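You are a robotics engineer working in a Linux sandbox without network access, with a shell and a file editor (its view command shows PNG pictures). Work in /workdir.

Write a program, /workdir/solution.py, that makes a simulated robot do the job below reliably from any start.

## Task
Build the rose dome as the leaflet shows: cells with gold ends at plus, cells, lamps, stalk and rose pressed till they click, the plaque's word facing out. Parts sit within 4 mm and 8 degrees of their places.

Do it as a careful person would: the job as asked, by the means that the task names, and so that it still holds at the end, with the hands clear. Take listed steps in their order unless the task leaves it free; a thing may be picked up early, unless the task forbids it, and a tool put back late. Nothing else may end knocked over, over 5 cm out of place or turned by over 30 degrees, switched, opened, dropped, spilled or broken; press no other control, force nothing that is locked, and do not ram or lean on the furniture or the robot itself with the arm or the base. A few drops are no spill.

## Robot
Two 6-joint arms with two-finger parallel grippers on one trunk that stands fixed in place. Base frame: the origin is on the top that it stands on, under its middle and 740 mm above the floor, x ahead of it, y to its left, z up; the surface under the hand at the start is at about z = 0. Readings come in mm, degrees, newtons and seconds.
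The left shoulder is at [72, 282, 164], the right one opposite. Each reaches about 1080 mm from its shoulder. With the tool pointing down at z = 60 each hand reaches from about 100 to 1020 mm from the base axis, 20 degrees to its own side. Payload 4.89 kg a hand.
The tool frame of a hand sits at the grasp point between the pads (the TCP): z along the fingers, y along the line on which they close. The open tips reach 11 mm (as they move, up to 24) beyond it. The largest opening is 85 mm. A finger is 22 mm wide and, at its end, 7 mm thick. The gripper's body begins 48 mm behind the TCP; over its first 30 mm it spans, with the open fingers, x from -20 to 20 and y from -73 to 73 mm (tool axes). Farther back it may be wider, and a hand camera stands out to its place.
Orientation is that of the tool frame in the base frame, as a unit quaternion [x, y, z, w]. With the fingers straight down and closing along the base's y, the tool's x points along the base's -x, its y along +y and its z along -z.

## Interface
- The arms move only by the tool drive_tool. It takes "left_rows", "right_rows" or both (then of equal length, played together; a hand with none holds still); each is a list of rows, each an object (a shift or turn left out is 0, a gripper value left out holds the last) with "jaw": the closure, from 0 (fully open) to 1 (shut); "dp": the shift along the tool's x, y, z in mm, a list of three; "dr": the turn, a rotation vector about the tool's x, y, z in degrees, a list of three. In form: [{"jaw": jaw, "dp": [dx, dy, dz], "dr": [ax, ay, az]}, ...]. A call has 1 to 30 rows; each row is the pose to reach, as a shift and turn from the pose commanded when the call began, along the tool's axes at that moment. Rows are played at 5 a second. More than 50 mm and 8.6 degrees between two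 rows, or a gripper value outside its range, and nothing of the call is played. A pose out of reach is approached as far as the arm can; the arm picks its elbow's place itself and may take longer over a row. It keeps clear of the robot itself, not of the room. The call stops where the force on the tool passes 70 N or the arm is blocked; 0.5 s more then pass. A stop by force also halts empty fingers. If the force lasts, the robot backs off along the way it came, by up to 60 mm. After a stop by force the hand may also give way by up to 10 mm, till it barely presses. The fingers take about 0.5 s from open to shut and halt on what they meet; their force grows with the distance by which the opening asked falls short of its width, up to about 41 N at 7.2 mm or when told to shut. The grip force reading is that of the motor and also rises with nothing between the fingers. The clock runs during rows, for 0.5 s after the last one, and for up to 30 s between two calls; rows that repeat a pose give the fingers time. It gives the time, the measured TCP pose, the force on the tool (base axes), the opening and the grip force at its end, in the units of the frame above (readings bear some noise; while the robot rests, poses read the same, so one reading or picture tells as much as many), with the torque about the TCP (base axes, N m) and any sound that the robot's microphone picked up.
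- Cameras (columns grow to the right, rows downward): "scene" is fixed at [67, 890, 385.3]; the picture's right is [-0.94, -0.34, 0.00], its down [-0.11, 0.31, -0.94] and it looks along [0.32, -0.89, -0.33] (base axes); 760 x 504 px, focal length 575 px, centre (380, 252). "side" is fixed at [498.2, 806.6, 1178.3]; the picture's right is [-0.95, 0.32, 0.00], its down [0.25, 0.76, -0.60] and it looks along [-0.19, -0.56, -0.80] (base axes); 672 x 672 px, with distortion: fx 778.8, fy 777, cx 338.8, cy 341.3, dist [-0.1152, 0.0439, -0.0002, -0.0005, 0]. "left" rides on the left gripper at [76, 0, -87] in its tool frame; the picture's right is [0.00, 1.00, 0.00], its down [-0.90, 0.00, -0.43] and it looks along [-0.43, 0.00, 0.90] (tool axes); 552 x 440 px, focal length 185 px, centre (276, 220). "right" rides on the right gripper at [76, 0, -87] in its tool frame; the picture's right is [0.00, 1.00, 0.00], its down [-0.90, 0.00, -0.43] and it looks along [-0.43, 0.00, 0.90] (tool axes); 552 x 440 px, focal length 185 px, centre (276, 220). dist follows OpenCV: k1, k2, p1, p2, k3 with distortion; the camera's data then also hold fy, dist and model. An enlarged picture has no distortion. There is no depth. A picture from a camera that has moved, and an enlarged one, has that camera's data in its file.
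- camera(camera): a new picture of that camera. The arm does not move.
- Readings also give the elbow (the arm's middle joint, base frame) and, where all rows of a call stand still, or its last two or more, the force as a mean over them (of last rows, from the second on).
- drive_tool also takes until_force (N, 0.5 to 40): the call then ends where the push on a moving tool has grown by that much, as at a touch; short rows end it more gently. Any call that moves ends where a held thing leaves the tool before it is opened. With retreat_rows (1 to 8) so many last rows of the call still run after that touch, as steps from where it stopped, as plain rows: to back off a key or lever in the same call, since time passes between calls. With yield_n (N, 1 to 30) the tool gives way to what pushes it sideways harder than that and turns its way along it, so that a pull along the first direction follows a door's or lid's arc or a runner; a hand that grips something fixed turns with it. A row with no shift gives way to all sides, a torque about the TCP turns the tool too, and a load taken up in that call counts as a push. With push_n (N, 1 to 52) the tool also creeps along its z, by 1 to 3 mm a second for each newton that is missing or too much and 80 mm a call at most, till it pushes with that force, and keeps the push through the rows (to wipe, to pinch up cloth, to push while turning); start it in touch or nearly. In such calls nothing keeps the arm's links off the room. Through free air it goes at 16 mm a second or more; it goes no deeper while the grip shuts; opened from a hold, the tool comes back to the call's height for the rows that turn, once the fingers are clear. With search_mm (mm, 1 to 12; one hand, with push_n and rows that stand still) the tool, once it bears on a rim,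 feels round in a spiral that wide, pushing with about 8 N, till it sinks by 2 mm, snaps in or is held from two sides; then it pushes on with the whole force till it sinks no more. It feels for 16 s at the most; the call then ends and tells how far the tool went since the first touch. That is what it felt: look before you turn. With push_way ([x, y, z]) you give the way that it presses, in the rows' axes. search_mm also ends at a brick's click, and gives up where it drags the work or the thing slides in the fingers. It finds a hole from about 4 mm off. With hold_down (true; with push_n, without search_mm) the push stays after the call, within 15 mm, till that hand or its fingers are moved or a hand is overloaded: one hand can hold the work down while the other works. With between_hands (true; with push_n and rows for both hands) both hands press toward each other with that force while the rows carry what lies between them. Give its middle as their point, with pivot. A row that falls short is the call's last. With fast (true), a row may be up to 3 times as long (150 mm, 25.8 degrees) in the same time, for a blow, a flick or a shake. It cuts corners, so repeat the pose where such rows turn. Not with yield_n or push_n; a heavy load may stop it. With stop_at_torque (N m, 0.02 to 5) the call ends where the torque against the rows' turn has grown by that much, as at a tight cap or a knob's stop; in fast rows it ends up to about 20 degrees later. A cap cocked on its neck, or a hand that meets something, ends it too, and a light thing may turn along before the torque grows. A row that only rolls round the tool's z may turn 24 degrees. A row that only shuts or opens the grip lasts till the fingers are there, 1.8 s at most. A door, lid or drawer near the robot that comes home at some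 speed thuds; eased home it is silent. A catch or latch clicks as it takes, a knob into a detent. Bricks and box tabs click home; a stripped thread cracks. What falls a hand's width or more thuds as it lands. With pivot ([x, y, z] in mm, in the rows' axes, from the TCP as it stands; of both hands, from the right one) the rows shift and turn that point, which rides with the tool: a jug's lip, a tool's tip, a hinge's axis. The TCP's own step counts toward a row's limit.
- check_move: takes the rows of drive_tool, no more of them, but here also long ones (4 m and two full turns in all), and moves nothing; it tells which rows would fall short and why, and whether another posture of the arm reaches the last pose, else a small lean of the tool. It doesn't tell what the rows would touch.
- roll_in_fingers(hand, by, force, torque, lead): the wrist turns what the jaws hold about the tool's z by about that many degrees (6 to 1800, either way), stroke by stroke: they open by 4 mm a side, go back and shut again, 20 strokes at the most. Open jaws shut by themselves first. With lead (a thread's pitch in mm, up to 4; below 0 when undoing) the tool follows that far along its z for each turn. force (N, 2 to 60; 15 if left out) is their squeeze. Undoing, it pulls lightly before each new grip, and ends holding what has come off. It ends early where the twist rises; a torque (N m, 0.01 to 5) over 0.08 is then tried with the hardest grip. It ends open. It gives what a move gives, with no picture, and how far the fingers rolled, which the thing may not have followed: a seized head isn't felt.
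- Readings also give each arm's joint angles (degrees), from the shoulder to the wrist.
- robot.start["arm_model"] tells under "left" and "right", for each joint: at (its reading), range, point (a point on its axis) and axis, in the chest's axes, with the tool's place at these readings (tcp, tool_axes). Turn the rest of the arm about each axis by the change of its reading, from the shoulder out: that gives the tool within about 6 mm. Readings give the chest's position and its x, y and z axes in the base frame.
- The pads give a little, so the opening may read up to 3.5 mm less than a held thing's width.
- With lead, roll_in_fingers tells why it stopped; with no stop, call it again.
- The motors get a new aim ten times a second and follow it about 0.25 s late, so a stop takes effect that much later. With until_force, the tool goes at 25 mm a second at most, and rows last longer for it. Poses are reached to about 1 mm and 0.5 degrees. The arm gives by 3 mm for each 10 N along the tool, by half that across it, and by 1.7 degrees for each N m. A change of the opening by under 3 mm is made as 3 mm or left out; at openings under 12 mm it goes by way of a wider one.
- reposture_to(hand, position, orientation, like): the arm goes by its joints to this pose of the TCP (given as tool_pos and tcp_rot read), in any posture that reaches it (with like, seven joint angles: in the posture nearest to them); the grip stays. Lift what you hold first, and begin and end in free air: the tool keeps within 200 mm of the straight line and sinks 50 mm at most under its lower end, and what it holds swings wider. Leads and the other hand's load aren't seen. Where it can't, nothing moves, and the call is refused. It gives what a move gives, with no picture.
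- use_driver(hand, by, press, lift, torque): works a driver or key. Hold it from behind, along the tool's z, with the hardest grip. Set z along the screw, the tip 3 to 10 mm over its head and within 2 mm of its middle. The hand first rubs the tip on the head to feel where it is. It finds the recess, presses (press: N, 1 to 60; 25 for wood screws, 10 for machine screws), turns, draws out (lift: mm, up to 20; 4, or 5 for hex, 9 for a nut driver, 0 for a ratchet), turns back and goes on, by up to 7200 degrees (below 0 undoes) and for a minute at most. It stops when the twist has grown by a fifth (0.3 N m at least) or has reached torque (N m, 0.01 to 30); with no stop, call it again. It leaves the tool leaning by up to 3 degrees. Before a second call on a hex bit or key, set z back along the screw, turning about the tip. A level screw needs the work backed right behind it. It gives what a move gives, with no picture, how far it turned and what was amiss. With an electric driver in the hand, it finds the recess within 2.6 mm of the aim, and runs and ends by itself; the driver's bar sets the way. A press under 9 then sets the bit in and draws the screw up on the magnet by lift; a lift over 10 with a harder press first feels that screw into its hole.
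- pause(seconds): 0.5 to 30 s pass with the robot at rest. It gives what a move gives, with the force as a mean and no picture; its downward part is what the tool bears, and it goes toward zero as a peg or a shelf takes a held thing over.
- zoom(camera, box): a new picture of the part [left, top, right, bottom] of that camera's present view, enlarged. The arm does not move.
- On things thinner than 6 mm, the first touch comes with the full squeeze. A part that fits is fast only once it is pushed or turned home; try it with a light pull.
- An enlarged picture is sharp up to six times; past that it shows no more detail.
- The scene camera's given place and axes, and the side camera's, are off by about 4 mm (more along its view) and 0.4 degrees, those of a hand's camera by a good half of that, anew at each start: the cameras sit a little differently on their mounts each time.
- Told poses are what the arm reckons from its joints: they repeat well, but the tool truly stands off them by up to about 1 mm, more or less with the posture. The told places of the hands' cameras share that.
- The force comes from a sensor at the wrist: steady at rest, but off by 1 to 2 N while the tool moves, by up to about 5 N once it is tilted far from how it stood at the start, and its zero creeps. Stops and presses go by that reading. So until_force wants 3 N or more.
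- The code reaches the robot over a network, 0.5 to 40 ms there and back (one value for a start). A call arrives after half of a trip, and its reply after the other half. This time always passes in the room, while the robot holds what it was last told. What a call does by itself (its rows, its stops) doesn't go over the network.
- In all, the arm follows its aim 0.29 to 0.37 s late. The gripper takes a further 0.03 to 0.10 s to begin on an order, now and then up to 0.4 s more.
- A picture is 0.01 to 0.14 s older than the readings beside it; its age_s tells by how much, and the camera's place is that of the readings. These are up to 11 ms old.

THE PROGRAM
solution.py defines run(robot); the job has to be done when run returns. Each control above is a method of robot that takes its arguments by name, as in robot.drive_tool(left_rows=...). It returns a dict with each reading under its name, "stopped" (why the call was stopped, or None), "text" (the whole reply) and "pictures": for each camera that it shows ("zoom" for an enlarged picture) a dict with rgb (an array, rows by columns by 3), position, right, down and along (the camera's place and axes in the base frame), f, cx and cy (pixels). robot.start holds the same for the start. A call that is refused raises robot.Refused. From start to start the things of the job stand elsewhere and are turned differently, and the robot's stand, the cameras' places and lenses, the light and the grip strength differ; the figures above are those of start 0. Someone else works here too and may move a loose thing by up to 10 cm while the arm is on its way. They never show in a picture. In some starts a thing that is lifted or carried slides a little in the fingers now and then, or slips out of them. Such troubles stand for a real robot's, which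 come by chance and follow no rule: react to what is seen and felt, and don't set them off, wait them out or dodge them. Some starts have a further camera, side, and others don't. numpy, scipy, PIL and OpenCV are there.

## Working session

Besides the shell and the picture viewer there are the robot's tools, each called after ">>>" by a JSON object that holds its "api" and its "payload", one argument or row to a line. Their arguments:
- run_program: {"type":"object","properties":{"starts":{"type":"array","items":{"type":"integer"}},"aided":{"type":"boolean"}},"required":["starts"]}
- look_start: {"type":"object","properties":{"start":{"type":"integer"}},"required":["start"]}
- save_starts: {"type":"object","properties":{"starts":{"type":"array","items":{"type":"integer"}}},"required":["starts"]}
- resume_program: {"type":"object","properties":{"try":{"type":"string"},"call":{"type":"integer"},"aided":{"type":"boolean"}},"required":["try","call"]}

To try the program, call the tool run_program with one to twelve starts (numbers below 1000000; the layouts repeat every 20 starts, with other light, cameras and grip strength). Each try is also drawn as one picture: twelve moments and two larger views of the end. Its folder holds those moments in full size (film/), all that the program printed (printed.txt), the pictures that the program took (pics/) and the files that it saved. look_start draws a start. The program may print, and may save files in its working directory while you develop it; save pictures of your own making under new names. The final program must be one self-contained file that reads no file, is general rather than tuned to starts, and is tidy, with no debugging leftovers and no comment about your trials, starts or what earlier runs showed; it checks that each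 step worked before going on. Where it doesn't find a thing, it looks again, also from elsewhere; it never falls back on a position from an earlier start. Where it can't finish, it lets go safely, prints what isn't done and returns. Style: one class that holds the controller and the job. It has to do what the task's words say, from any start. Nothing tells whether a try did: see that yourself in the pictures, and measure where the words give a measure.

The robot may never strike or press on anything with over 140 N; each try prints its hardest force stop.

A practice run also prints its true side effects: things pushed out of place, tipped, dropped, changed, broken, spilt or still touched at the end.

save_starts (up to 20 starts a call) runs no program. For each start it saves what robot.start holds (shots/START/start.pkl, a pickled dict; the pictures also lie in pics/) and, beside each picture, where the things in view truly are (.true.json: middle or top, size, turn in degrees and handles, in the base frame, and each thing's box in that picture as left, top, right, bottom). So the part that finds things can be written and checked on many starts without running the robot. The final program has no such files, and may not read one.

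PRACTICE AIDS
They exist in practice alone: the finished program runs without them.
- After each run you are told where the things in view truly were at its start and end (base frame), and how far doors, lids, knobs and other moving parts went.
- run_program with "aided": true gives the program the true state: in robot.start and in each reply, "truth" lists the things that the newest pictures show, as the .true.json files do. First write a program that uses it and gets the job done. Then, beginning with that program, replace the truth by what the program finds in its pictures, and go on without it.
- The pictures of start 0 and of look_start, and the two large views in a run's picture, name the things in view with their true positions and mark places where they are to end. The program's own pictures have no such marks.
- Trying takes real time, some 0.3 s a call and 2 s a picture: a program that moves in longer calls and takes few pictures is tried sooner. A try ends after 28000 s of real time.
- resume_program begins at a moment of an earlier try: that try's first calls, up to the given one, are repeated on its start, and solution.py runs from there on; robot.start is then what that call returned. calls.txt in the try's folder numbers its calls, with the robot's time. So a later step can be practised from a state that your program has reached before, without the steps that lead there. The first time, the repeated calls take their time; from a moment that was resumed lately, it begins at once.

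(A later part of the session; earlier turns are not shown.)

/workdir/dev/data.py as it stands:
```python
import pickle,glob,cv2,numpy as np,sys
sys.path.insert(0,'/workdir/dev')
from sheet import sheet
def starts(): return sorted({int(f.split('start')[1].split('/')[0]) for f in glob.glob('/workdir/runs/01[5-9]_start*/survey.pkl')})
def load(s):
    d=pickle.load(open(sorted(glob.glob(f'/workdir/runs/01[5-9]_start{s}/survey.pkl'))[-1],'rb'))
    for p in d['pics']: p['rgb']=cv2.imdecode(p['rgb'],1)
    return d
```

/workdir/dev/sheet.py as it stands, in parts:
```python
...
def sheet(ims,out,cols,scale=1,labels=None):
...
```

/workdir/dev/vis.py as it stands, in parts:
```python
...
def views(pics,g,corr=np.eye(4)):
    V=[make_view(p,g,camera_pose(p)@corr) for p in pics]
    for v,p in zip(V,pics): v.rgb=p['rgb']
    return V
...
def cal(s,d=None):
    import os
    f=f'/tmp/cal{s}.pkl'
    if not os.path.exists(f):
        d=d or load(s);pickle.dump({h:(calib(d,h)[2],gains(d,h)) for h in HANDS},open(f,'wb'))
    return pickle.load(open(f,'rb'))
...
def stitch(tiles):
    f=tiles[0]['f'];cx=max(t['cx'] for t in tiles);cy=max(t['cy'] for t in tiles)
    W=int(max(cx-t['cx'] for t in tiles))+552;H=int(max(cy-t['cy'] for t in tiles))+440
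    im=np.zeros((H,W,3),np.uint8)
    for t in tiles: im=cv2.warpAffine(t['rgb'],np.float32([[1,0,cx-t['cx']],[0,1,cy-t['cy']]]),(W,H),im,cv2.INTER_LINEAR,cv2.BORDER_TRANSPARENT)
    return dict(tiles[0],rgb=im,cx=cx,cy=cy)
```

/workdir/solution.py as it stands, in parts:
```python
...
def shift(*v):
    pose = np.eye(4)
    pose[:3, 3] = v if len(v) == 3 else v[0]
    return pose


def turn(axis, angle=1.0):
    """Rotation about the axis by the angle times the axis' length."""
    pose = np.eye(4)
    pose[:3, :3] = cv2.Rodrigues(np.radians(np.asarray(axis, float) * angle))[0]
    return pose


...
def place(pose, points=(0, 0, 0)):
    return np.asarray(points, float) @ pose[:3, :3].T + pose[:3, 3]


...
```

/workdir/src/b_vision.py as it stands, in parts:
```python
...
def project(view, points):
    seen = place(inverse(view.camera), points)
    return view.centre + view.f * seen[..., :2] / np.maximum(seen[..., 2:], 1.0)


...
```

View /tmp/a.png

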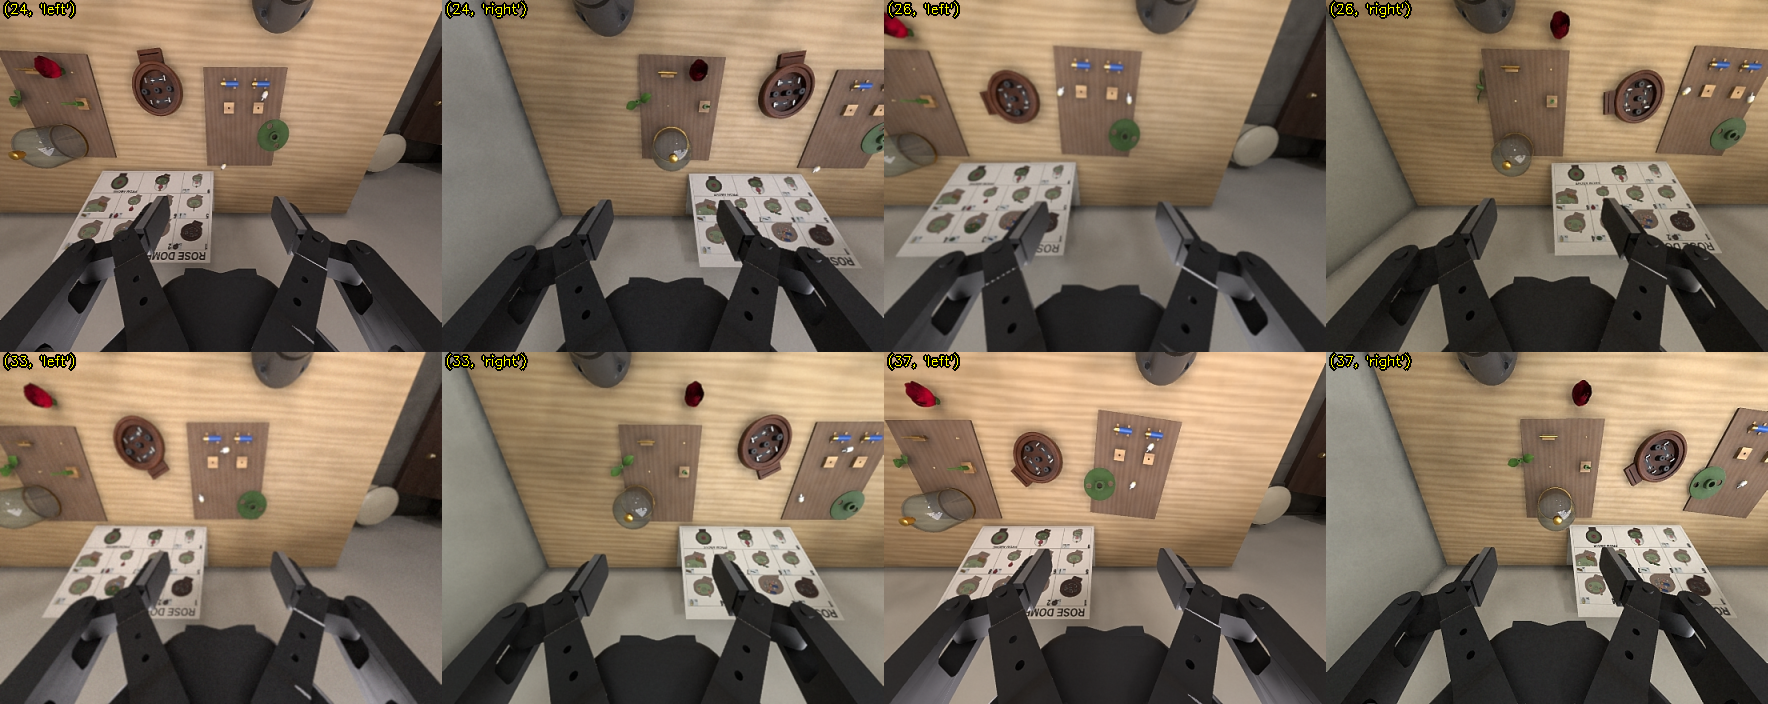

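View /tmp/b.png

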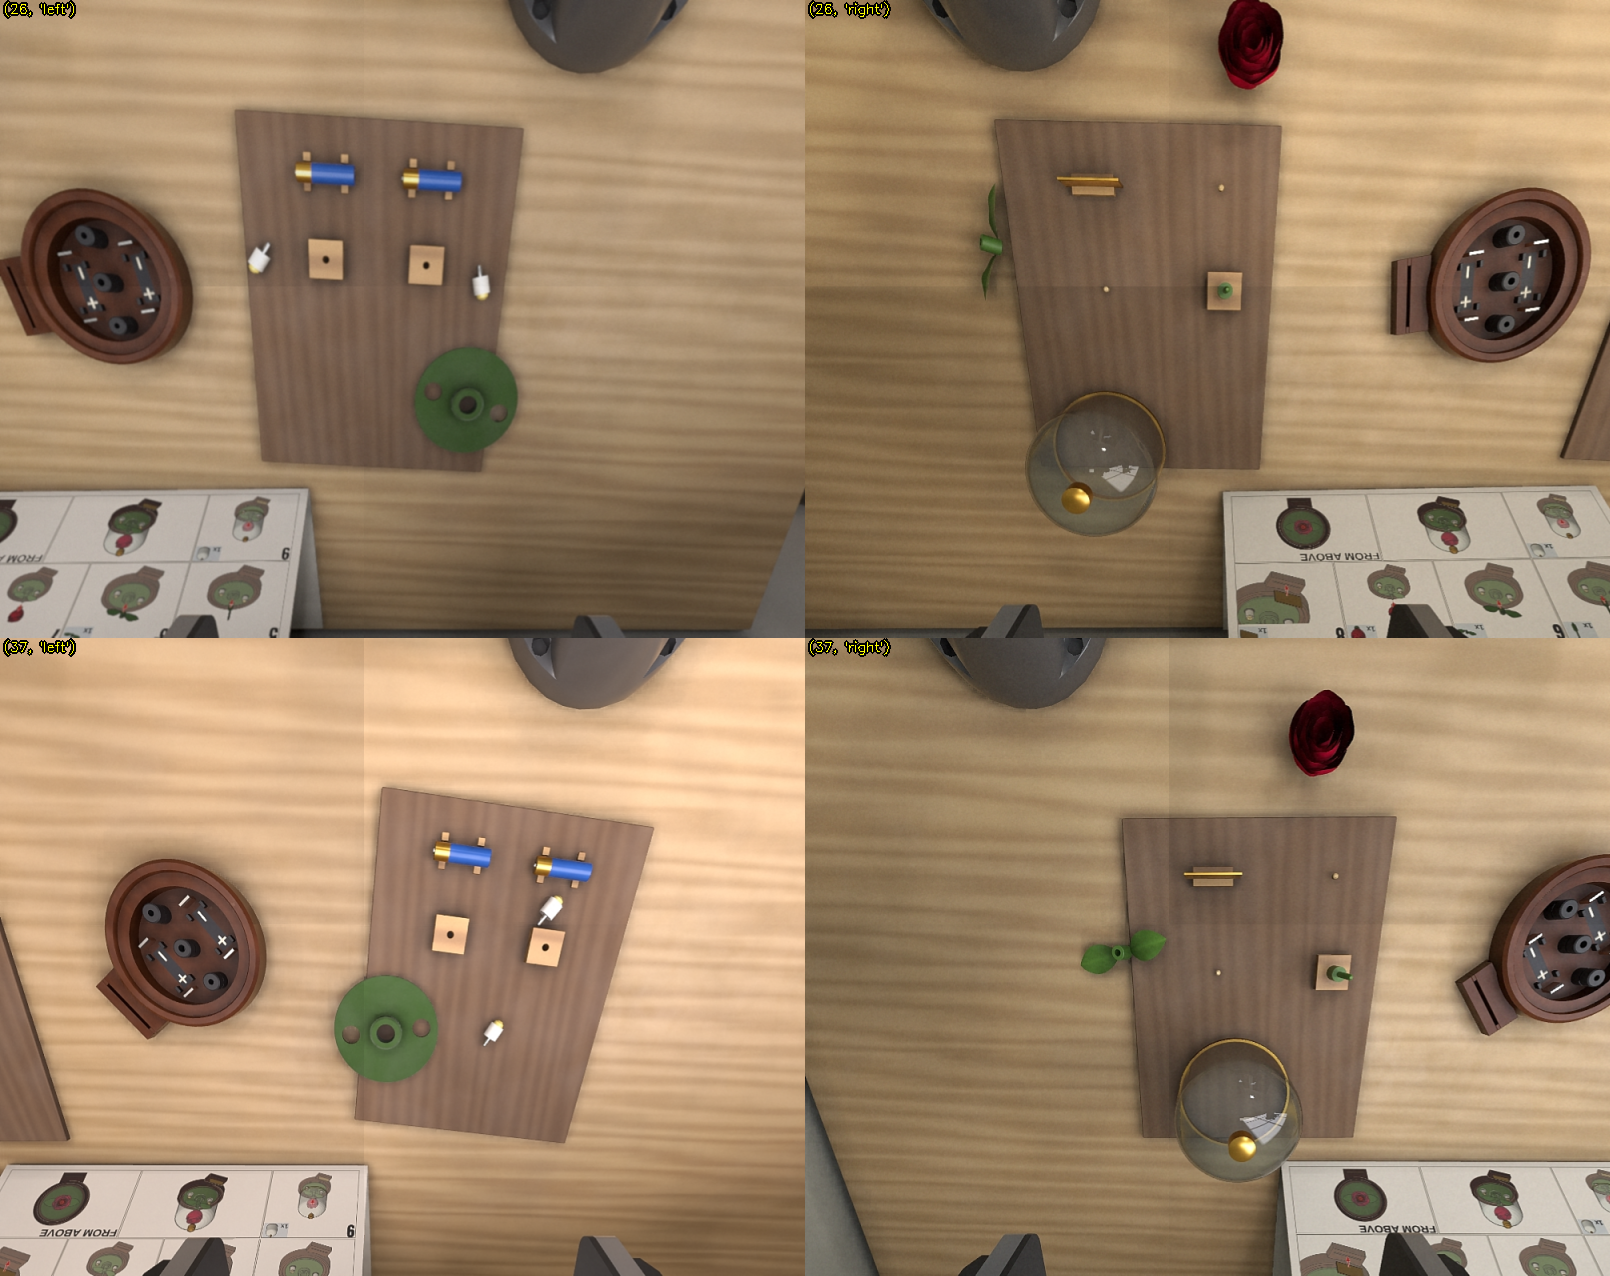

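```bash
cd /workdir; cat runs/012_start7/solution.py | tail -90; cat runs/012_start7/printed.txt | cut -c1-200 | tail -70
```

```text
            except Exception: continue
            s.note(rep)
            if all(any(n in t['name'] for t in rep['truth']) for n in names): break
        for n in names:
            for k,v in s.T.items():
                if n in k: print('  TRUTH',k,[(t['centre'],t['yaw'],t['tilt'],t['foot_top_z']) for t in v])
    def pose(s,h):
        return np.array(s.last[h+'_tool_pos']),Rot.from_quat(s.last[h+'_tcp_rot']).as_matrix()
    def show(s,t,h):
        L=s.last; q,Q=s.pose(h); p,R=s.cmd[h]
        extra={k:v for k,v in L.items() if not k.startswith(('left_','right_','chest','left j','right j','stop')) and k not in('text','pictures','time','truth','stopped')}
        if not s.verbose and not extra and not L['stopped']: return
        print(t,h[0],'t%.0f'%L['time'],q,'err',np.round(q-p,1),'%.1f'%np.degrees(Rot.from_matrix(Q.T@R).magnitude()),'F',L[h+'_contact_force'],'w',L[h+'_width'],L[h+'_finger_force'],(L['stopped'] or '').replace('the force on the tool changed by as much as was asked; the commanded pose now lies on the row\'s line, as far along as the tool got','TOUCH')[:150],extra or '')
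    def move(s,h,p,R=None,jaw=None,step=40,rest=1,**kw):
        p0,R0=s.cmd[h]
        if R is None: R=R0
        p=np.array(p,float)
        dp=R0.T@(p-p0); dr=Rot.from_matrix(R0.T@R).as_rotvec(degrees=True)
        n=int(max(1,np.ceil(np.linalg.norm(dp)/step),np.ceil(np.linalg.norm(dr)/8)))
        if n+rest>30:
            s.move(h,(p0+p)/2,R0@Rot.from_rotvec(dr/2,degrees=True).as_matrix(),jaw,step,0,**kw)
            if s.last['stopped']: return s.last
            return s.move(h,p,R,jaw,step,rest,**kw)
        rows=[dict(dp=list(dp*(i+1)/n),dr=list(dr*(i+1)/n)) for i in range(n)]
        rows+=[dict(rows[-1]) for _ in range(rest)]
        if jaw is not None:
            for r in rows: r['jaw']=float(jaw)
        s.last=s.r.drive_tool(**{h+'_rows':rows},**kw)
        s.cmd[h]=(p,R)
        if s.last['stopped'] or 'push_n' in kw or 'out of reach' in s.last['text']:
            q,Q=s.pose(h)
            if 'lies on the row' in (s.last['stopped'] or ''):
                d=p-p0; t=(q-p0)@d/(d@d); s.cmd[h]=(p0+t*d,R0@Rot.from_rotvec(dr*t,degrees=True).as_matrix())
            else: s.cmd[h]=(q,Q)
        s.show('move',h)
        return s.last
    def by(s,h,d,**kw): return s.move(h,s.cmd[h][0]+np.array(d,float),**kw)
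    def jaw(s,h,w):
        s.last=s.r.drive_tool(**{h+'_rows':[dict(jaw=float(np.clip(1-w/85,0,1)))]*3}); s.show('jaw %s'%w,h)
    def pause(s,h,t=.5):
        s.last=s.r.pause(seconds=t); s.show('pause',h)
    def campose(s,h,c,R):
        return s.move(h,np.array(c)-R@CAM_P,R)
    def save(s,name,pic):
        pickle.dump(pic,open(f'{name}.pkl','wb'))
    def zoomat(s,h,P,size,name):
        p,R=s.pose(h); d=(R@CAM_R).T@(np.array(P)-p-R@CAM_P)
        u=276+185*d[0]/d[2]; v=220+185*d[1]/d[2]; w=185*size/d[2]/2
        rep=s.r.zoom(camera=h,box=[int(max(0,u-w)),int(max(0,v-w*.8)),int(min(552,u+w)),int(min(440,v+w*.8))]); s.note(rep)
        s.save(name,rep['pictures']['zoom'])
    def own(s,h,name,size=70,z=25):
        p,R=s.pose(h); s.zoomat(h,p+R[:,2]*z,size,name)
    def look(b,h,P,dist,elev,az):
        R=down(az,64.5-elev); b.campose(h,np.array(P)-R@CAM_R[:,2]*dist,R)
    def base(s):
        t=s.T['dome base'][0]; R=rz(t['yaw']); return np.array(t['centre'])*[1,1,0]+R@[0,13.5,0],R,t['yaw']
    def check(s,h,poses):
        p0,R0=s.cmd[h]
        rows=[dict(dp=list(R0.T@(np.array(p)-p0)),dr=list(Rot.from_matrix(R0.T@R).as_rotvec(degrees=True))) for p,R in poses]
        return s.r.check_move(**{h+'_rows':rows})['text']
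    def press(s,h,fmax=30,d=2,n=12):
        for k in range(n):
            s.by(h,[0,0,-d],step=1)
            if 'heard' in s.last or s.last[h+'_contact_force'][2]>fmax: break
def run(robot):
    b=B(robot); h='right'
    b.truth('base'); o,RB,yb=b.base(); o=np.array([293.5,9.6,0])
    def pick(P,tipz,yaw,w,name,size,grip=0):
        b.verbose=False
        b.move(h,[P[0],P[1],200],down(yaw),jaw=1-w/85); b.move(h,[P[0],P[1],tipz+reach(w-10)],step=20); b.verbose=True; b.jaw(h,grip); b.verbose=False
        b.by(h,[0,0,30],step=10); b.move(h,[P[0],P[1],200]); b.own(h,name,size)
    pick([329,-195],35,0,30,'a_stalk',90)
    b.move(h,o+[0,0,200]); b.move(h,o+[0,0,24+25+30+5],rest=3); b.own(h,'b_stalk_above',90); b.verbose=True
    b.move(h,o+[0,0,60],step=1,until_force=4); b.truth('stalk'); b.press(h,30,2,10); b.by(h,[0,0,3]); b.jaw(h,30); b.verbose=False; b.move(h,o+[0,0,200]); b.truth('stalk','base')
    pick([310,-313],13,-112,30,'c_collar',120)
    b.move(h,o+[0,0,200],down(yb-180)); b.move(h,o+[0,0,24+5+96+3],rest=3); b.own(h,'d_collar_above',120); b.verbose=True
    b.move(h,o+[0,0,70],step=3,until_force=4); b.truth('collar'); b.press(h,8,2,10); b.jaw(h,30); b.verbose=False; b.move(h,o+[0,0,200]); b.truth('collar','base'); b.own(h,'e_collar_on',120,110)
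    b.move(h,[217,-189,200],down(0),jaw=.1); b.move(h,[217,-189,35+21],step=20); b.verbose=True
    for w in (54,50,47,44):
        b.jaw(h,w)
        if b.last['right_finger_force']>8: break
    b.verbose=False; b.move(h,[217,-189,200]); b.own(h,'f_rose',90); b.truth('rose h')
    b.move(h,o+[0,0,200]); b.move(h,o+[0,0,21+27+96+5],rest=3); b.own(h,'g_rose_above',110,40); b.verbose=True
    b.move(h,o+[0,0,110],step=1.5,until_force=4); b.truth('rose h'); b.press(h,30,2,14); b.by(h,[0,0,3]); b.jaw(h,70); b.verbose=False; b.move(h,o+[0,0,220]); b.truth('rose h','base'); b.own(h,'h_rose_on',120,100)
    pick([249,-309],24,90,20,'i_plaque',80)
    S=o+RB@[0,-86,0]
    b.move(h,S+[0,0,200],down(yb)); b.move(h,S+[0,0,24+16+18+5],rest=3); b.own(h,'j_plaque_above',100,35); b.verbose=True
    b.move(h,S+[0,0,35],step=1,until_force=4); b.truth('plaque'); b.press(h,10,2,6); b.jaw(h,8); b.verbose=False; b.by(h,[0,0,40]); b.own(h,'k_plaque_in',100,55); b.move(h,S+[0,0,200]); b.truth('plaque','base')
    b.move(h,[380,-100,280],down(0),jaw=.5); b.move(h,[440,-249,280]); b.move(h,[440,-249,200+24]); b.own(h,'l_knob',90,60); b.move(h,[440,-249,150+23.5],step=10); b.verbose=True; b.jaw(h,0); b.by(h,[0,0,150]); b.pause(h); b.truth('clear'); b.own(h,'m_dome',250,100); b.verbose=False
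    b.move(h,o+[0,0,323]); b.move(h,o+[0,0,205],step=15); b.own(h,'n_dome_above',200,150); b.verbose=True; b.move(h,o+[0,0,170],step=2,until_force=4); b.jaw(h,45); b.by(h,[0,0,80]); b.truth('clear','base'); b.own(h,'o_dome_on',220,150)
  TRUTH dome base [([306.0, 2.0, 15.0], 57.0, 0, [0.0, 30.0])]
jaw 0 r t146 [ 328.5 -194.9   58.9] err [-0.5  0.1 -0.1] 0.3 F [-0.4, -0.5, 0.2] w 13.0 31.5  
move r t155 [293.6   9.3  76.7] err [ 0.1 -0.3  0. ] 0.3 F [-0.3, -0.6, 0.1] w 13.0 32.0 stopped in row 10 (right hand): TOUCH 
  TRUTH rose stalk [([294.0, 10.0, 66.0], -90.0, 0, [28.0, 104.0])]
move r t156 [293.6   9.4  76.3] err [ 0.1 -0.2  1.6] 0.3 F [-1.3, -1.3, 4.8] w 13.0 32.0  
move r t158 [293.8   9.5  75.3] err [ 0.3 -0.1  2.6] 0.3 F [-1.7, -1.4, 7.2] w 13.0 31.0  
move r t159 [293.5   9.4  74.1] err [ 0.  -0.2  3.4] 0.3 F [-2.2, -2.0, 8.2] w 13.0 32.2  
move r t160 [293.4   9.5  73.3] err [-0.1 -0.1  4.6] 0.3 F [-2.6, -2.8, 11.4] w 13.0 32.0  
move r t161 [293.6   9.6  72.8] err [0.1 0.  6.1] 0.3 F [-2.8, -3.3, 14.5] w 13.0 32.0  
move r t162 [294.1   9.8  72. ] err [0.6 0.2 7.3] 0.1 F [-1.3, -2.9, 17.3] w 13.0 32.1  
move r t164 [294.1   9.9  68.5] err [0.6 0.3 5.8] 0.2 F [-1.1, -2.6, 15.1] w 13.0 31.5  {'heard': 'snap'}
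move r t165 [294.1   9.9  68.5] err [0.6 0.3 2.8] 0.3 F [0.1, -0.9, 7.1] w 13.0 32.2  
jaw 30 r t166 [294.1   9.9  68.5] err [0.6 0.3 2.8] 0.3 F [-0.9, -0.1, 0.3] w 29.5 0.0  
  TRUTH rose stalk [([295.0, 10.0, 58.0], -90.0, 2, [20.0, 96.0])]
  TRUTH dome base [([306.0, 2.0, 15.0], 57.0, 0, [0.0, 30.0])]
jaw 0 r t176 [ 309.8 -312.3   37.2] err [-0.2  0.7  0.2] 0.1 F [-0.3, -0.7, 1.1] w 13.0 31.6  
move r t187 [294.    9.9  83.9] err [0.5 0.3 0. ] 0.4 F [0.5, 0.2, 1.1] w 13.0 31.8 stopped in row 17 (right hand): TOUCH 
  TRUTH rose leaf collar [([294.0, 10.0, 63.0], -123.0, 1, [54.0, 72.0])]
move r t188 [294.    9.9  83.9] err [0.5 0.3 2. ] 0.4 F [-0.4, -0.9, 6.1] w 13.0 31.9  
move r t190 [294.1  10.   83.9] err [0.6 0.4 4. ] 0.5 F [-1.2, -1.8, 11.4] w 13.0 32.4  
jaw 30 r t191 [294.   10.   83.9] err [0.5 0.4 4. ] 0.4 F [0.7, 0.0, 0.5] w 29.9 0.1  
  TRUTH rose leaf collar [([295.0, 10.0, 63.0], -123.0, 1, [54.0, 72.0])]
  TRUTH dome base [([306.0, 2.0, 15.0], 57.0, 0, [0.0, 30.0])]
jaw 54 r t201 [ 217.2 -188.5   56.2] err [0.2 0.5 0.2] 0.3 F [-0.3, -0.3, -0.1] w 54.4 0.0  
jaw 50 r t202 [ 217.2 -188.6   56.1] err [0.2 0.4 0.1] 0.3 F [-0.3, -0.4, -0.2] w 50.4 0.0  
jaw 47 r t204 [ 217.1 -188.5   56.9] err [0.1 0.5 0.9] 0.3 F [-0.9, 0.2, -0.4] w 49.3 3.6  
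jaw 44 r t205 [ 217.1 -188.5   56.9] err [0.1 0.5 0.9] 0.3 F [-0.8, 0.3, -0.6] w 49.3 13.4  
  TRUTH velvet rose head [([218.0, -189.0, 179.0], 111.0, 0, [152.0, 205.0])]
move r t212 [293.8   9.9 138.4] err [0.3 0.3 0. ] 0.3 F [-0.7, -0.1, -0.6] w 49.3 14.1 stopped in row 9 (right hand): TOUCH 
  TRUTH velvet rose head [([294.0, 10.0, 116.0], 111.0, 0, [90.0, 143.0])]
move r t214 [293.9  10.  138.4] err [0.4 0.4 2. ] 0.3 F [-1.1, -0.7, 2.5] w 49.3 13.0  
move r t215 [294.1  10.2 137.7] err [0.6 0.6 3.3] 0.3 F [-0.7, -0.4, 5.9] w 49.3 13.6  
move r t216 [294.4  10.1 135.4] err [0.9 0.5 3. ] 0.3 F [-0.7, -0.3, 6.2] w 49.3 13.6  
move r t217 [293.9  10.1 134. ] err [0.4 0.5 3.6] 0.3 F [-0.3, 0.5, 5.6] w 49.3 13.6  {'heard': 'snap'}
move r t218 [294.2   9.4 134. ] err [ 0.7 -0.2  0.6] 0.3 F [-0.6, 1.1, -0.5] w 49.3 13.4  
jaw 70 r t220 [294.2   9.4 133.9] err [ 0.7 -0.2  0.5] 0.3 F [-0.7, 0.5, -0.5] w 69.8 0.0  
  TRUTH velvet rose head [([294.0, 9.0, 112.0], 111.0, 0, [85.0, 139.0])]
  TRUTH dome base [([306.0, 2.0, 15.0], 57.0, 0, [0.0, 30.0])]
move r t227 [ 249.2 -308.9   57.3] err [0. 0. 0.] 0.0 F [-0.2, -0.2, -0.6] w 20.5 0.0  {'right hand out of reach, approached as far as the arm can': "row 8 (row 8: the arm would meet the robot's body;
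jaw 0 r t228 [ 249.1 -308.9   57. ] err [-0.1  0.  -0.3] 0.0 F [-0.7, 0.1, -0.1] w 2.2 25.3  
move r t230 [ 248.6 -308.7   87.3] err [0. 0. 0.] 0.0 F [0.0, 0.3, -0.7] w 0.0 23.2 stopped in row 5 (right hand): the held thing left the tool; the commanded pose is now the measured one 
move r t241 [366.1 -37.4  39.6] err [ 0.5 -0.2  0. ] 0.2 F [0.7, 0.3, 0.7] w 0.0 23.8 stopped in row 26 (right hand): TOUCH 
  TRUTH brass plaque [([250.0, -309.0, 22.0], -90.0, 3, [8.0, 36.0])]
move r t242 [366.1 -37.4  39.5] err [ 0.5 -0.2  1.9] 0.2 F [-0.4, -0.8, 5.6] w 0.0 22.1  
move r t244 [366.1 -37.4  39.5] err [ 0.5 -0.2  3.9] 0.2 F [-2.1, -1.8, 11.1] w 0.0 22.0  
jaw 8 r t245 [366.6 -37.6  40.1] err [ 1.  -0.4  4.5] 0.2 F [2.0, -1.9, 1.1] w 7.6 0.1  
  TRUTH brass plaque [([250.0, -309.0, 22.0], -90.0, 3, [8.0, 36.0])]
  TRUTH dome base [([305.0, 3.0, 15.0], 57.0, 0, [0.0, 30.0])]
jaw 0 r t257 [ 439.9 -249.4  173.8] err [-0.1 -0.4  0.3] 0.3 F [0.0, 0.0, 0.0] w 21.6 31.6  
move r t259 [ 439.5 -249.5  323.4] err [-0.5 -0.5 -0.1] 0.3 F [0.3, -0.4, -2.4] w 21.6 31.7  
pause r t260 [ 439.6 -249.4  323.4] err [-0.4 -0.4 -0.1] 0.3 F [0.4, -0.3, -2.6] w 21.6 31.6  
  TRUTH clear dome [([440.0, -250.0, 238.0], -109.0, 0, [158.0, 318.0])]
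move r t267 [293.4   9.6 190.1] err [-0.1  0.   0. ] 0.3 F [0.8, -0.5, 0.2] w 21.6 32.2 stopped in row 10 (right hand): TOUCH 
jaw 45 r t269 [293.4   9.6 190.1] err [-0.1  0.   0. ] 0.3 F [0.8, -0.3, 0.1] w 44.6 0.2  
move r t270 [293.5   9.8 270.1] err [0.  0.2 0. ] 0.3 F [0.0, 0.6, -0.3] w 44.6 0.1  
  TRUTH clear dome [([294.0, 10.0, 104.0], -109.0, 0, [24.0, 184.0])]
  TRUTH dome base [([305.0, 3.0, 15.0], 57.0, 0, [0.0, 30.0])]
```

```bash
cd /workdir; cat > /tmp/v2.py <<'EOF'
import sys;sys.path.insert(0,'/workdir/dev')
from vis import *
fs=['009_start7/c0_above','009_start7/c1_held','009_start7/c1_end','010_start7/b_deck_above','010_start7/c_deck_placed','011_start7/d0_1lamp_held','011_start7/d0_2lamp_above','011_start7/d0_5lamp_in_r','012_start7/b_stalk_above','012_start7/d_collar_above','012_start7/e_collar_on','012_start7/g_rose_above','012_start7/h_rose_on','012_start7/j_plaque_above','012_start7/n_dome_above','012_start7/o_dome_on']
ims=[]
for f in fs:
    d=pickle.load(open('runs/'+f+'.pkl','rb'))
    if f==fs[0]: print(d.keys())
    p=d if 'rgb' in d else d['pic'] if 'pic' in d else d
    ims.append(p['rgb'])
sheet(ims,'/tmp/a.png',4,0.75,[f.split('/')[1] for f in fs])
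EOF
python3 /tmp/v2.py
```

```text
dict_keys(['position', 'right', 'down', 'along', 'f', 'cx', 'cy', 'age_s', 'rgb'])
```

View /tmp/a.png

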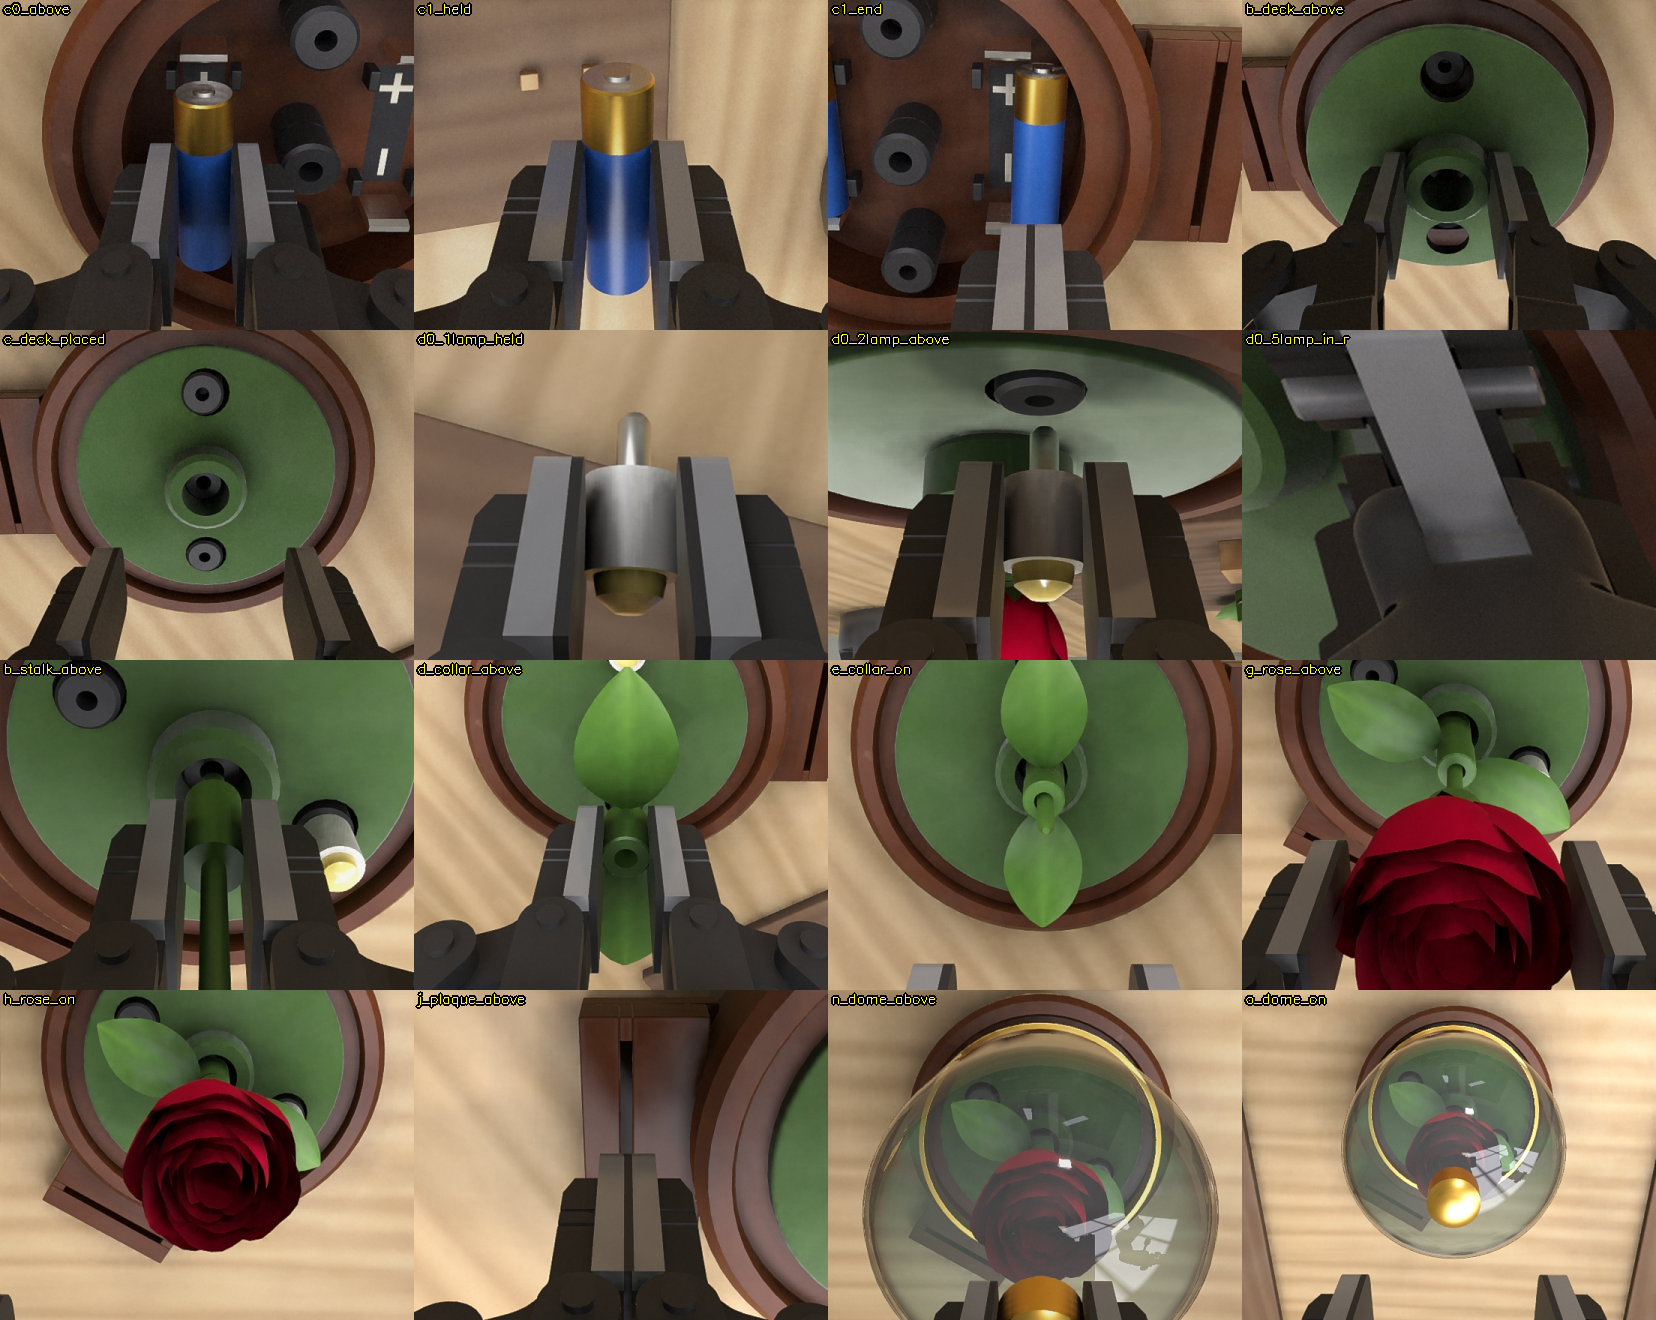

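```bash
cd /workdir; grep -n "lamp" runs/011_start7/solution.py | tail -12; tail -28 runs/011_start7/solution.py; cut -c1-170 runs/011_start7/printed.txt | tail -32; cat > /tmp/v3.py <<'EOF'
import sys;sys.path.insert(0,'/workdir/dev')
from vis import *
acc={'parts':[], 'trimm':[]}
for s in starts():
    d=load(s);C=cal(s,d)
    L=[t for t in d['truth'].values() if 'leaflet' in t['name']]
    B=[t for t in d['truth'].values() if 'board' in t['name']]
    print(s,[(t['centre'],t['yaw']) for t in L+B])
    for h,n in (('left','parts'),('right','trimm')):
        t=[b for b in B if n in b['name']]
        if not t: continue
        t=t[0];T=shift(np.array(t['centre'])*(1,1,0))@turn(Z,t['yaw'])
        p=stitch([p for p in d['pics'] if p['tag']=='tile' and p['hand']==h]);v=views([p],C[h][1],C[h][0])[0]
        xs,ys=np.meshgrid(np.arange(-140,140,.5),np.arange(170,-170,-.5))
        px=project(v,place(T,np.dstack([xs,ys,np.full(xs.shape,17)]))).astype(np.float32)
        acc[n].append(np.clip(cv2.remap(p['rgb'],px,None,cv2.INTER_LINEAR)*C[h][1],0,255))
ims=[np.median(acc[n],0).astype(np.uint8) for n in acc]
for im in ims:
    for x in range(-120,121,20): cv2.line(im,(280+2*x,0),(280+2*x,8),(0,0,0));cv2.putText(im,str(x),(268+2*x,20),0,.3,(0,0,0))
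    for y in range(-160,161,20): cv2.line(im,(0,340-2*y),(8,340-2*y),(0,0,0));cv2.putText(im,str(y),(9,343-2*y),0,.3,(0,0,0))
sheet(ims,'/tmp/a.png',2,1.4)
pickle.dump(ims,open('/tmp/ortho.pkl','wb'))
EOF
python3 /tmp/v3.py
```

```text
87:    b.truth('lamp','base','stalk','collar','rose h','plaque','clear'); o,RB,yb=b.base()
96:    b.move(h,p+[0,0,50],R); b.verbose=True; b.move(h,p,step=4,until_force=4); b.jaw(h,0); b.verbose=False;b.own(h,f'd{i}_0lamp_grip',60); b.by(h,[0,0,80]); b.own(h,f'd{i}_1lamp_held',60)
97:    b.truth('lamp')
103:    b.own(h,f'd{i}_2lamp_above',70); b.zoomat('left',S+[0,0,10],70,f'd{i}_3lamp_above_r'); b.truth('lamp'); print('S',S); b.verbose=True
104:    b.move(h,p2,step=1,until_force=4); b.pause(h); b.truth('lamp')
105:    b.press(h,25,1.5,10); b.truth('lamp'); b.zoomat('left',S+[0,0,10],70,f'd{i}_4lamp_in_r')
106:    b.by(h,[0,0,3]);b.jaw(h,22); b.verbose=False; b.move(h,b.cmd[h][0]-R2[:,2]*40); b.truth('lamp'); b.zoomat('left',S+[0,0,10],70,f'd{i}_5lamp_in_r')
    def press(s,h,fmax=30,d=2,n=12):
        for k in range(n):
            s.by(h,[0,0,-d],step=1)
            if 'heard' in s.last or s.last[h+'_contact_force'][2]>fmax: break
def run(robot):
    b=B(robot); h='right'
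    b.move('left',[450,450,350],down(0)); b.move(h,[350,-100,250],down(0),jaw=1-26/85)
    b.truth('lamp','base','stalk','collar','rose h','plaque','clear'); o,RB,yb=b.base()
    l=dict(centre=[312,202,15],yaw=-164); side=1
    az=l['yaw']+90; a=rz(az)[:,0]; body=np.array(l['centre'])-2.5*a
    al=50
    R=down(az,al)@rz(180)
    tip=body+1*a+Z*(11*np.sin(np.radians(al))-6); p=tip-24*R[:,2]
    b.move(h,[330,100,200],down(80))
    print(b.check(h,[(p+[0,0,50],R),(p,R)]))
    i=0
    b.move(h,p+[0,0,50],R); b.verbose=True; b.move(h,p,step=4,until_force=4); b.jaw(h,0); b.verbose=False;b.own(h,f'd{i}_0lamp_grip',60); b.by(h,[0,0,80]); b.own(h,f'd{i}_1lamp_held',60)
    b.truth('lamp')
    S=o+RB@[36*side,0,30]; R2=down(-110,90-al)
    rel=R2@R.T; print('pin now',rel@a)
    p2=S+[0,0,7]+rel@(p-body)
    b.move(h,[330,100,200],down(0),); b.move(h,p2+[0,0,50],R2); b.move(h,p2+[0,0,14],rest=3)
    b.look('left',S,250,30,-30)
    b.own(h,f'd{i}_2lamp_above',70); b.zoomat('left',S+[0,0,10],70,f'd{i}_3lamp_above_r'); b.truth('lamp'); print('S',S); b.verbose=True
    b.move(h,p2,step=1,until_force=4); b.pause(h); b.truth('lamp')
    b.press(h,25,1.5,10); b.truth('lamp'); b.zoomat('left',S+[0,0,10],70,f'd{i}_4lamp_in_r')
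    b.by(h,[0,0,3]);b.jaw(h,22); b.verbose=False; b.move(h,b.cmd[h][0]-R2[:,2]*40); b.truth('lamp'); b.zoomat('left',S+[0,0,10],70,f'd{i}_5lamp_in_r')
    b.move('left',[450,450,350],down(0)); b.move(h,[330,-100,200],down(0)); b.truth('base')
  TRUTH rose stalk [([329.0, -195.0, 48.0], -90.0, 0, [10.0, 86.0])]
  TRUTH rose leaf collar [([310.0, -313.0, 17.0], -112.0, 0, [8.0, 25.0])]
  TRUTH velvet rose head [([217.0, -189.0, 35.0], 111.0, 0, [8.0, 61.0])]
  TRUTH brass plaque [([249.0, -309.0, 22.0], -90.0, 0, [8.0, 36.0])]
  TRUTH clear dome [([440.0, -249.0, 88.0], -109.0, 0, [8.0, 168.0])]
every row is in reach
move r t102 [306.8 220.5  32.2] err [ 0.3 -0.6 -0.7] 0.2 F [0.8, -2.1, 0.8] w 25.6 0.0  
jaw 0 r t103 [306.8 220.5  32.2] err [ 0.3 -0.6 -0.7] 0.2 F [0.9, -2.4, 1.1] w 14.0 32.0  
  TRUTH lamp plug [([312.0, 203.0, 96.0], -166.0, 90, [89.0, 103.0]), ([596.0, 302.0, 7.0], 46.0, 90, [0.0, 15.0])]
pin now [ 2.99882195e-16  1.28736258e-16 -1.00000000e+00]
move l t115 [359.9 306.1 261.5] err [0. 0. 0.] 0.0 F [1.3, 0.6, 0.2] w 44.6 0.0  {'left hand out of reach, approached as far as the arm can': 'row 5 (row 5: the arm would
  TRUTH lamp plug [([314.0, 39.0, 50.0], -1.0, 2, [35.0, 64.0]), ([596.0, 302.0, 7.0], 46.0, 90, [0.0, 15.0])]
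S [313.28495259  39.54476742  30.        ]
move r t118 [319.4  56.2  61.2] err [ 0.  -0.1  0. ] 0.2 F [-0.5, -1.8, -0.2] w 14.0 32.0 stopped in row 11 (right hand): TOUCH 
pause r t119 [319.4  56.2  61.2] err [ 0.  -0.1  0. ] 0.2 F [-0.4, -1.9, -0.5] w 14.0 31.7  
  TRUTH lamp plug [([314.0, 40.0, 42.0], -1.0, 1, [28.0, 57.0]), ([596.0, 302.0, 7.0], 46.0, 90, [0.0, 15.0])]
move r t120 [319.4  56.2  61.2] err [ 0.  -0.1  1.5] 0.2 F [-0.6, -2.1, 2.3] w 14.0 32.1  
move r t121 [319.4  56.3  60.7] err [ 0.  -0.   2.5] 0.4 F [-0.7, -2.6, 4.9] w 14.0 31.7  
move r t123 [319.4  56.2  59.3] err [ 0.  -0.1  2.6] 0.5 F [-0.7, -2.8, 6.5] w 14.0 32.0  
move r t124 [319.4  56.2  58.7] err [ 0.  -0.1  3.5] 0.5 F [-0.9, -3.0, 8.9] w 14.0 31.4  
move r t125 [319.5  56.3  58.6] err [ 0.1 -0.   4.9] 0.5 F [-0.9, -2.9, 11.2] w 14.0 31.8  
move r t126 [319.4  56.2  57.9] err [ 0.  -0.1  5.7] 0.6 F [-1.6, -3.6, 14.6] w 14.0 31.6  
move r t128 [319.4  56.2  57.4] err [ 0.  -0.1  6.7] 0.9 F [-1.5, -4.2, 18.0] w 14.0 31.6  
move r t129 [319.7  56.7  56.9] err [0.3 0.4 7.7] 0.9 F [-1.7, -4.6, 20.7] w 14.0 32.3  
move r t130 [319.7  56.7  54.5] err [0.3 0.4 6.8] 0.7 F [-1.9, -4.5, 18.6] w 13.7 31.8  
move r t131 [319.8  56.7  53.4] err [0.4 0.4 7.2] 0.7 F [-1.5, -5.1, 20.4] w 13.7 31.4  {'heard': 'snap'}
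  TRUTH lamp plug [([314.0, 40.0, 35.0], -3.0, 3, [20.0, 50.0]), ([596.0, 302.0, 7.0], 46.0, 90, [0.0, 15.0])]
move r t132 [319.8  56.7  53.5] err [0.4 0.4 4.3] 0.5 F [-0.5, -3.8, 11.7] w 13.7 31.7  
jaw 22 r t134 [319.8  56.6  53.5] err [0.4 0.3 4.3] 0.4 F [0.9, -1.6, -0.3] w 22.3 0.0  
move r t135 [321.8  63.   58.7] err [0. 0. 0.] 0.0 F [0.2, -1.8, -1.0] w 22.3 0.1  {'right hand out of reach, approached as far as the arm can': 'row 1 (row 1: the arm wo
  TRUTH lamp plug [([314.0, 40.0, 35.0], -3.0, 3, [20.0, 50.0]), ([596.0, 302.0, 7.0], 46.0, 90, [0.0, 15.0])]
  TRUTH dome base [([306.0, 2.0, 15.0], 57.0, 0, [0.0, 30.0])]
24 [([630.0, 33.0, 133.0], -90.0), ([360.0, 340.0, 10.0], -90.0), ([327.0, -225.0, 11.0], -92.0)]
25 [([585.0, -45.0, 133.0], -90.0), ([310.0, -330.0, 11.0], -90.0), ([314.0, 232.0, 10.0], -92.0)]
26 [([591.0, -42.0, 133.0], -89.0), ([319.0, -330.0, 11.0], -91.0), ([316.0, 246.0, 10.0], -93.0)]
27 [([635.0, 5.0, 133.0], -90.0), ([354.0, -270.0, 11.0], -90.0), ([360.0, 290.0, 10.0], -90.0)]
28 [([635.0, 55.0, 133.0], -90.0), ([353.0, 350.0, 10.0], -98.0), ([350.0, -237.0, 11.0], -84.0)]
29 [([635.0, 105.0, 133.0], -90.0), ([364.0, -180.0, 11.0], -90.0), ([327.0, 379.0, 10.0], -81.0)]
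30 [([631.0, 34.0, 133.0], -89.0), ([341.0, -288.0, 11.0], -102.0), ([319.0, 292.0, 10.0], -91.0)]
31 [([628.0, 47.0, 133.0], -91.0), ([335.0, -235.0, 11.0], -86.0), ([355.0, 360.0, 10.0], -89.0)]
32 [([636.0, -11.0, 133.0], -91.0), ([348.0, -275.0, 11.0], -80.0), ([318.0, 281.0, 10.0], -83.0)]
33 [([635.0, 3.0, 133.0], -91.0), ([367.0, -277.0, 11.0], -91.0), ([360.0, 290.0, 10.0], -90.0)]
34 [([591.0, 8.0, 133.0], -90.0), ([290.0, -279.0, 11.0], -94.0), ([313.0, 319.0, 10.0], -92.0)]
35 [([635.0, 55.0, 133.0], -90.0), ([329.0, 337.0, 10.0], -86.0), ([360.0, -230.0, 11.0], -90.0)]
36 [([636.0, -72.0, 133.0], -90.0), ([363.0, 232.0, 10.0], -91.0), ([361.0, -341.0, 11.0], -91.0)]
37 [([637.0, 19.0, 133.0], -90.0), ([350.0, 354.0, 10.0], -97.0), ([360.0, -230.0, 11.0], -90.0)]
38 [([639.0, 35.0, 133.0], -90.0), ([328.0, 305.0, 10.0], -109.0), ([348.0, -229.0, 11.0], -88.0)]
39 [([585.0, -45.0, 133.0], -90.0), ([314.0, -321.0, 11.0], -87.0), ([298.0, 260.0, 10.0], -87.0)]
40 [([629.0, 70.0, 133.0], -90.0), ([360.0, -230.0, 11.0], -90.0), ([327.0, 371.0, 10.0], -81.0)]
41 [([640.0, 66.0, 133.0], -89.0), ([359.0, 354.0, 10.0], -96.0), ([369.0, -228.0, 11.0], -92.0)]
42 [([636.0, 57.0, 133.0], -90.0), ([372.0, 383.0, 10.0], -90.0), ([360.0, -180.0, 11.0], -90.0)]
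43 [([632.0, -10.0, 133.0], -88.0), ([346.0, 380.0, 10.0], -100.0), ([360.0, -230.0, 11.0], -90.0)]
```

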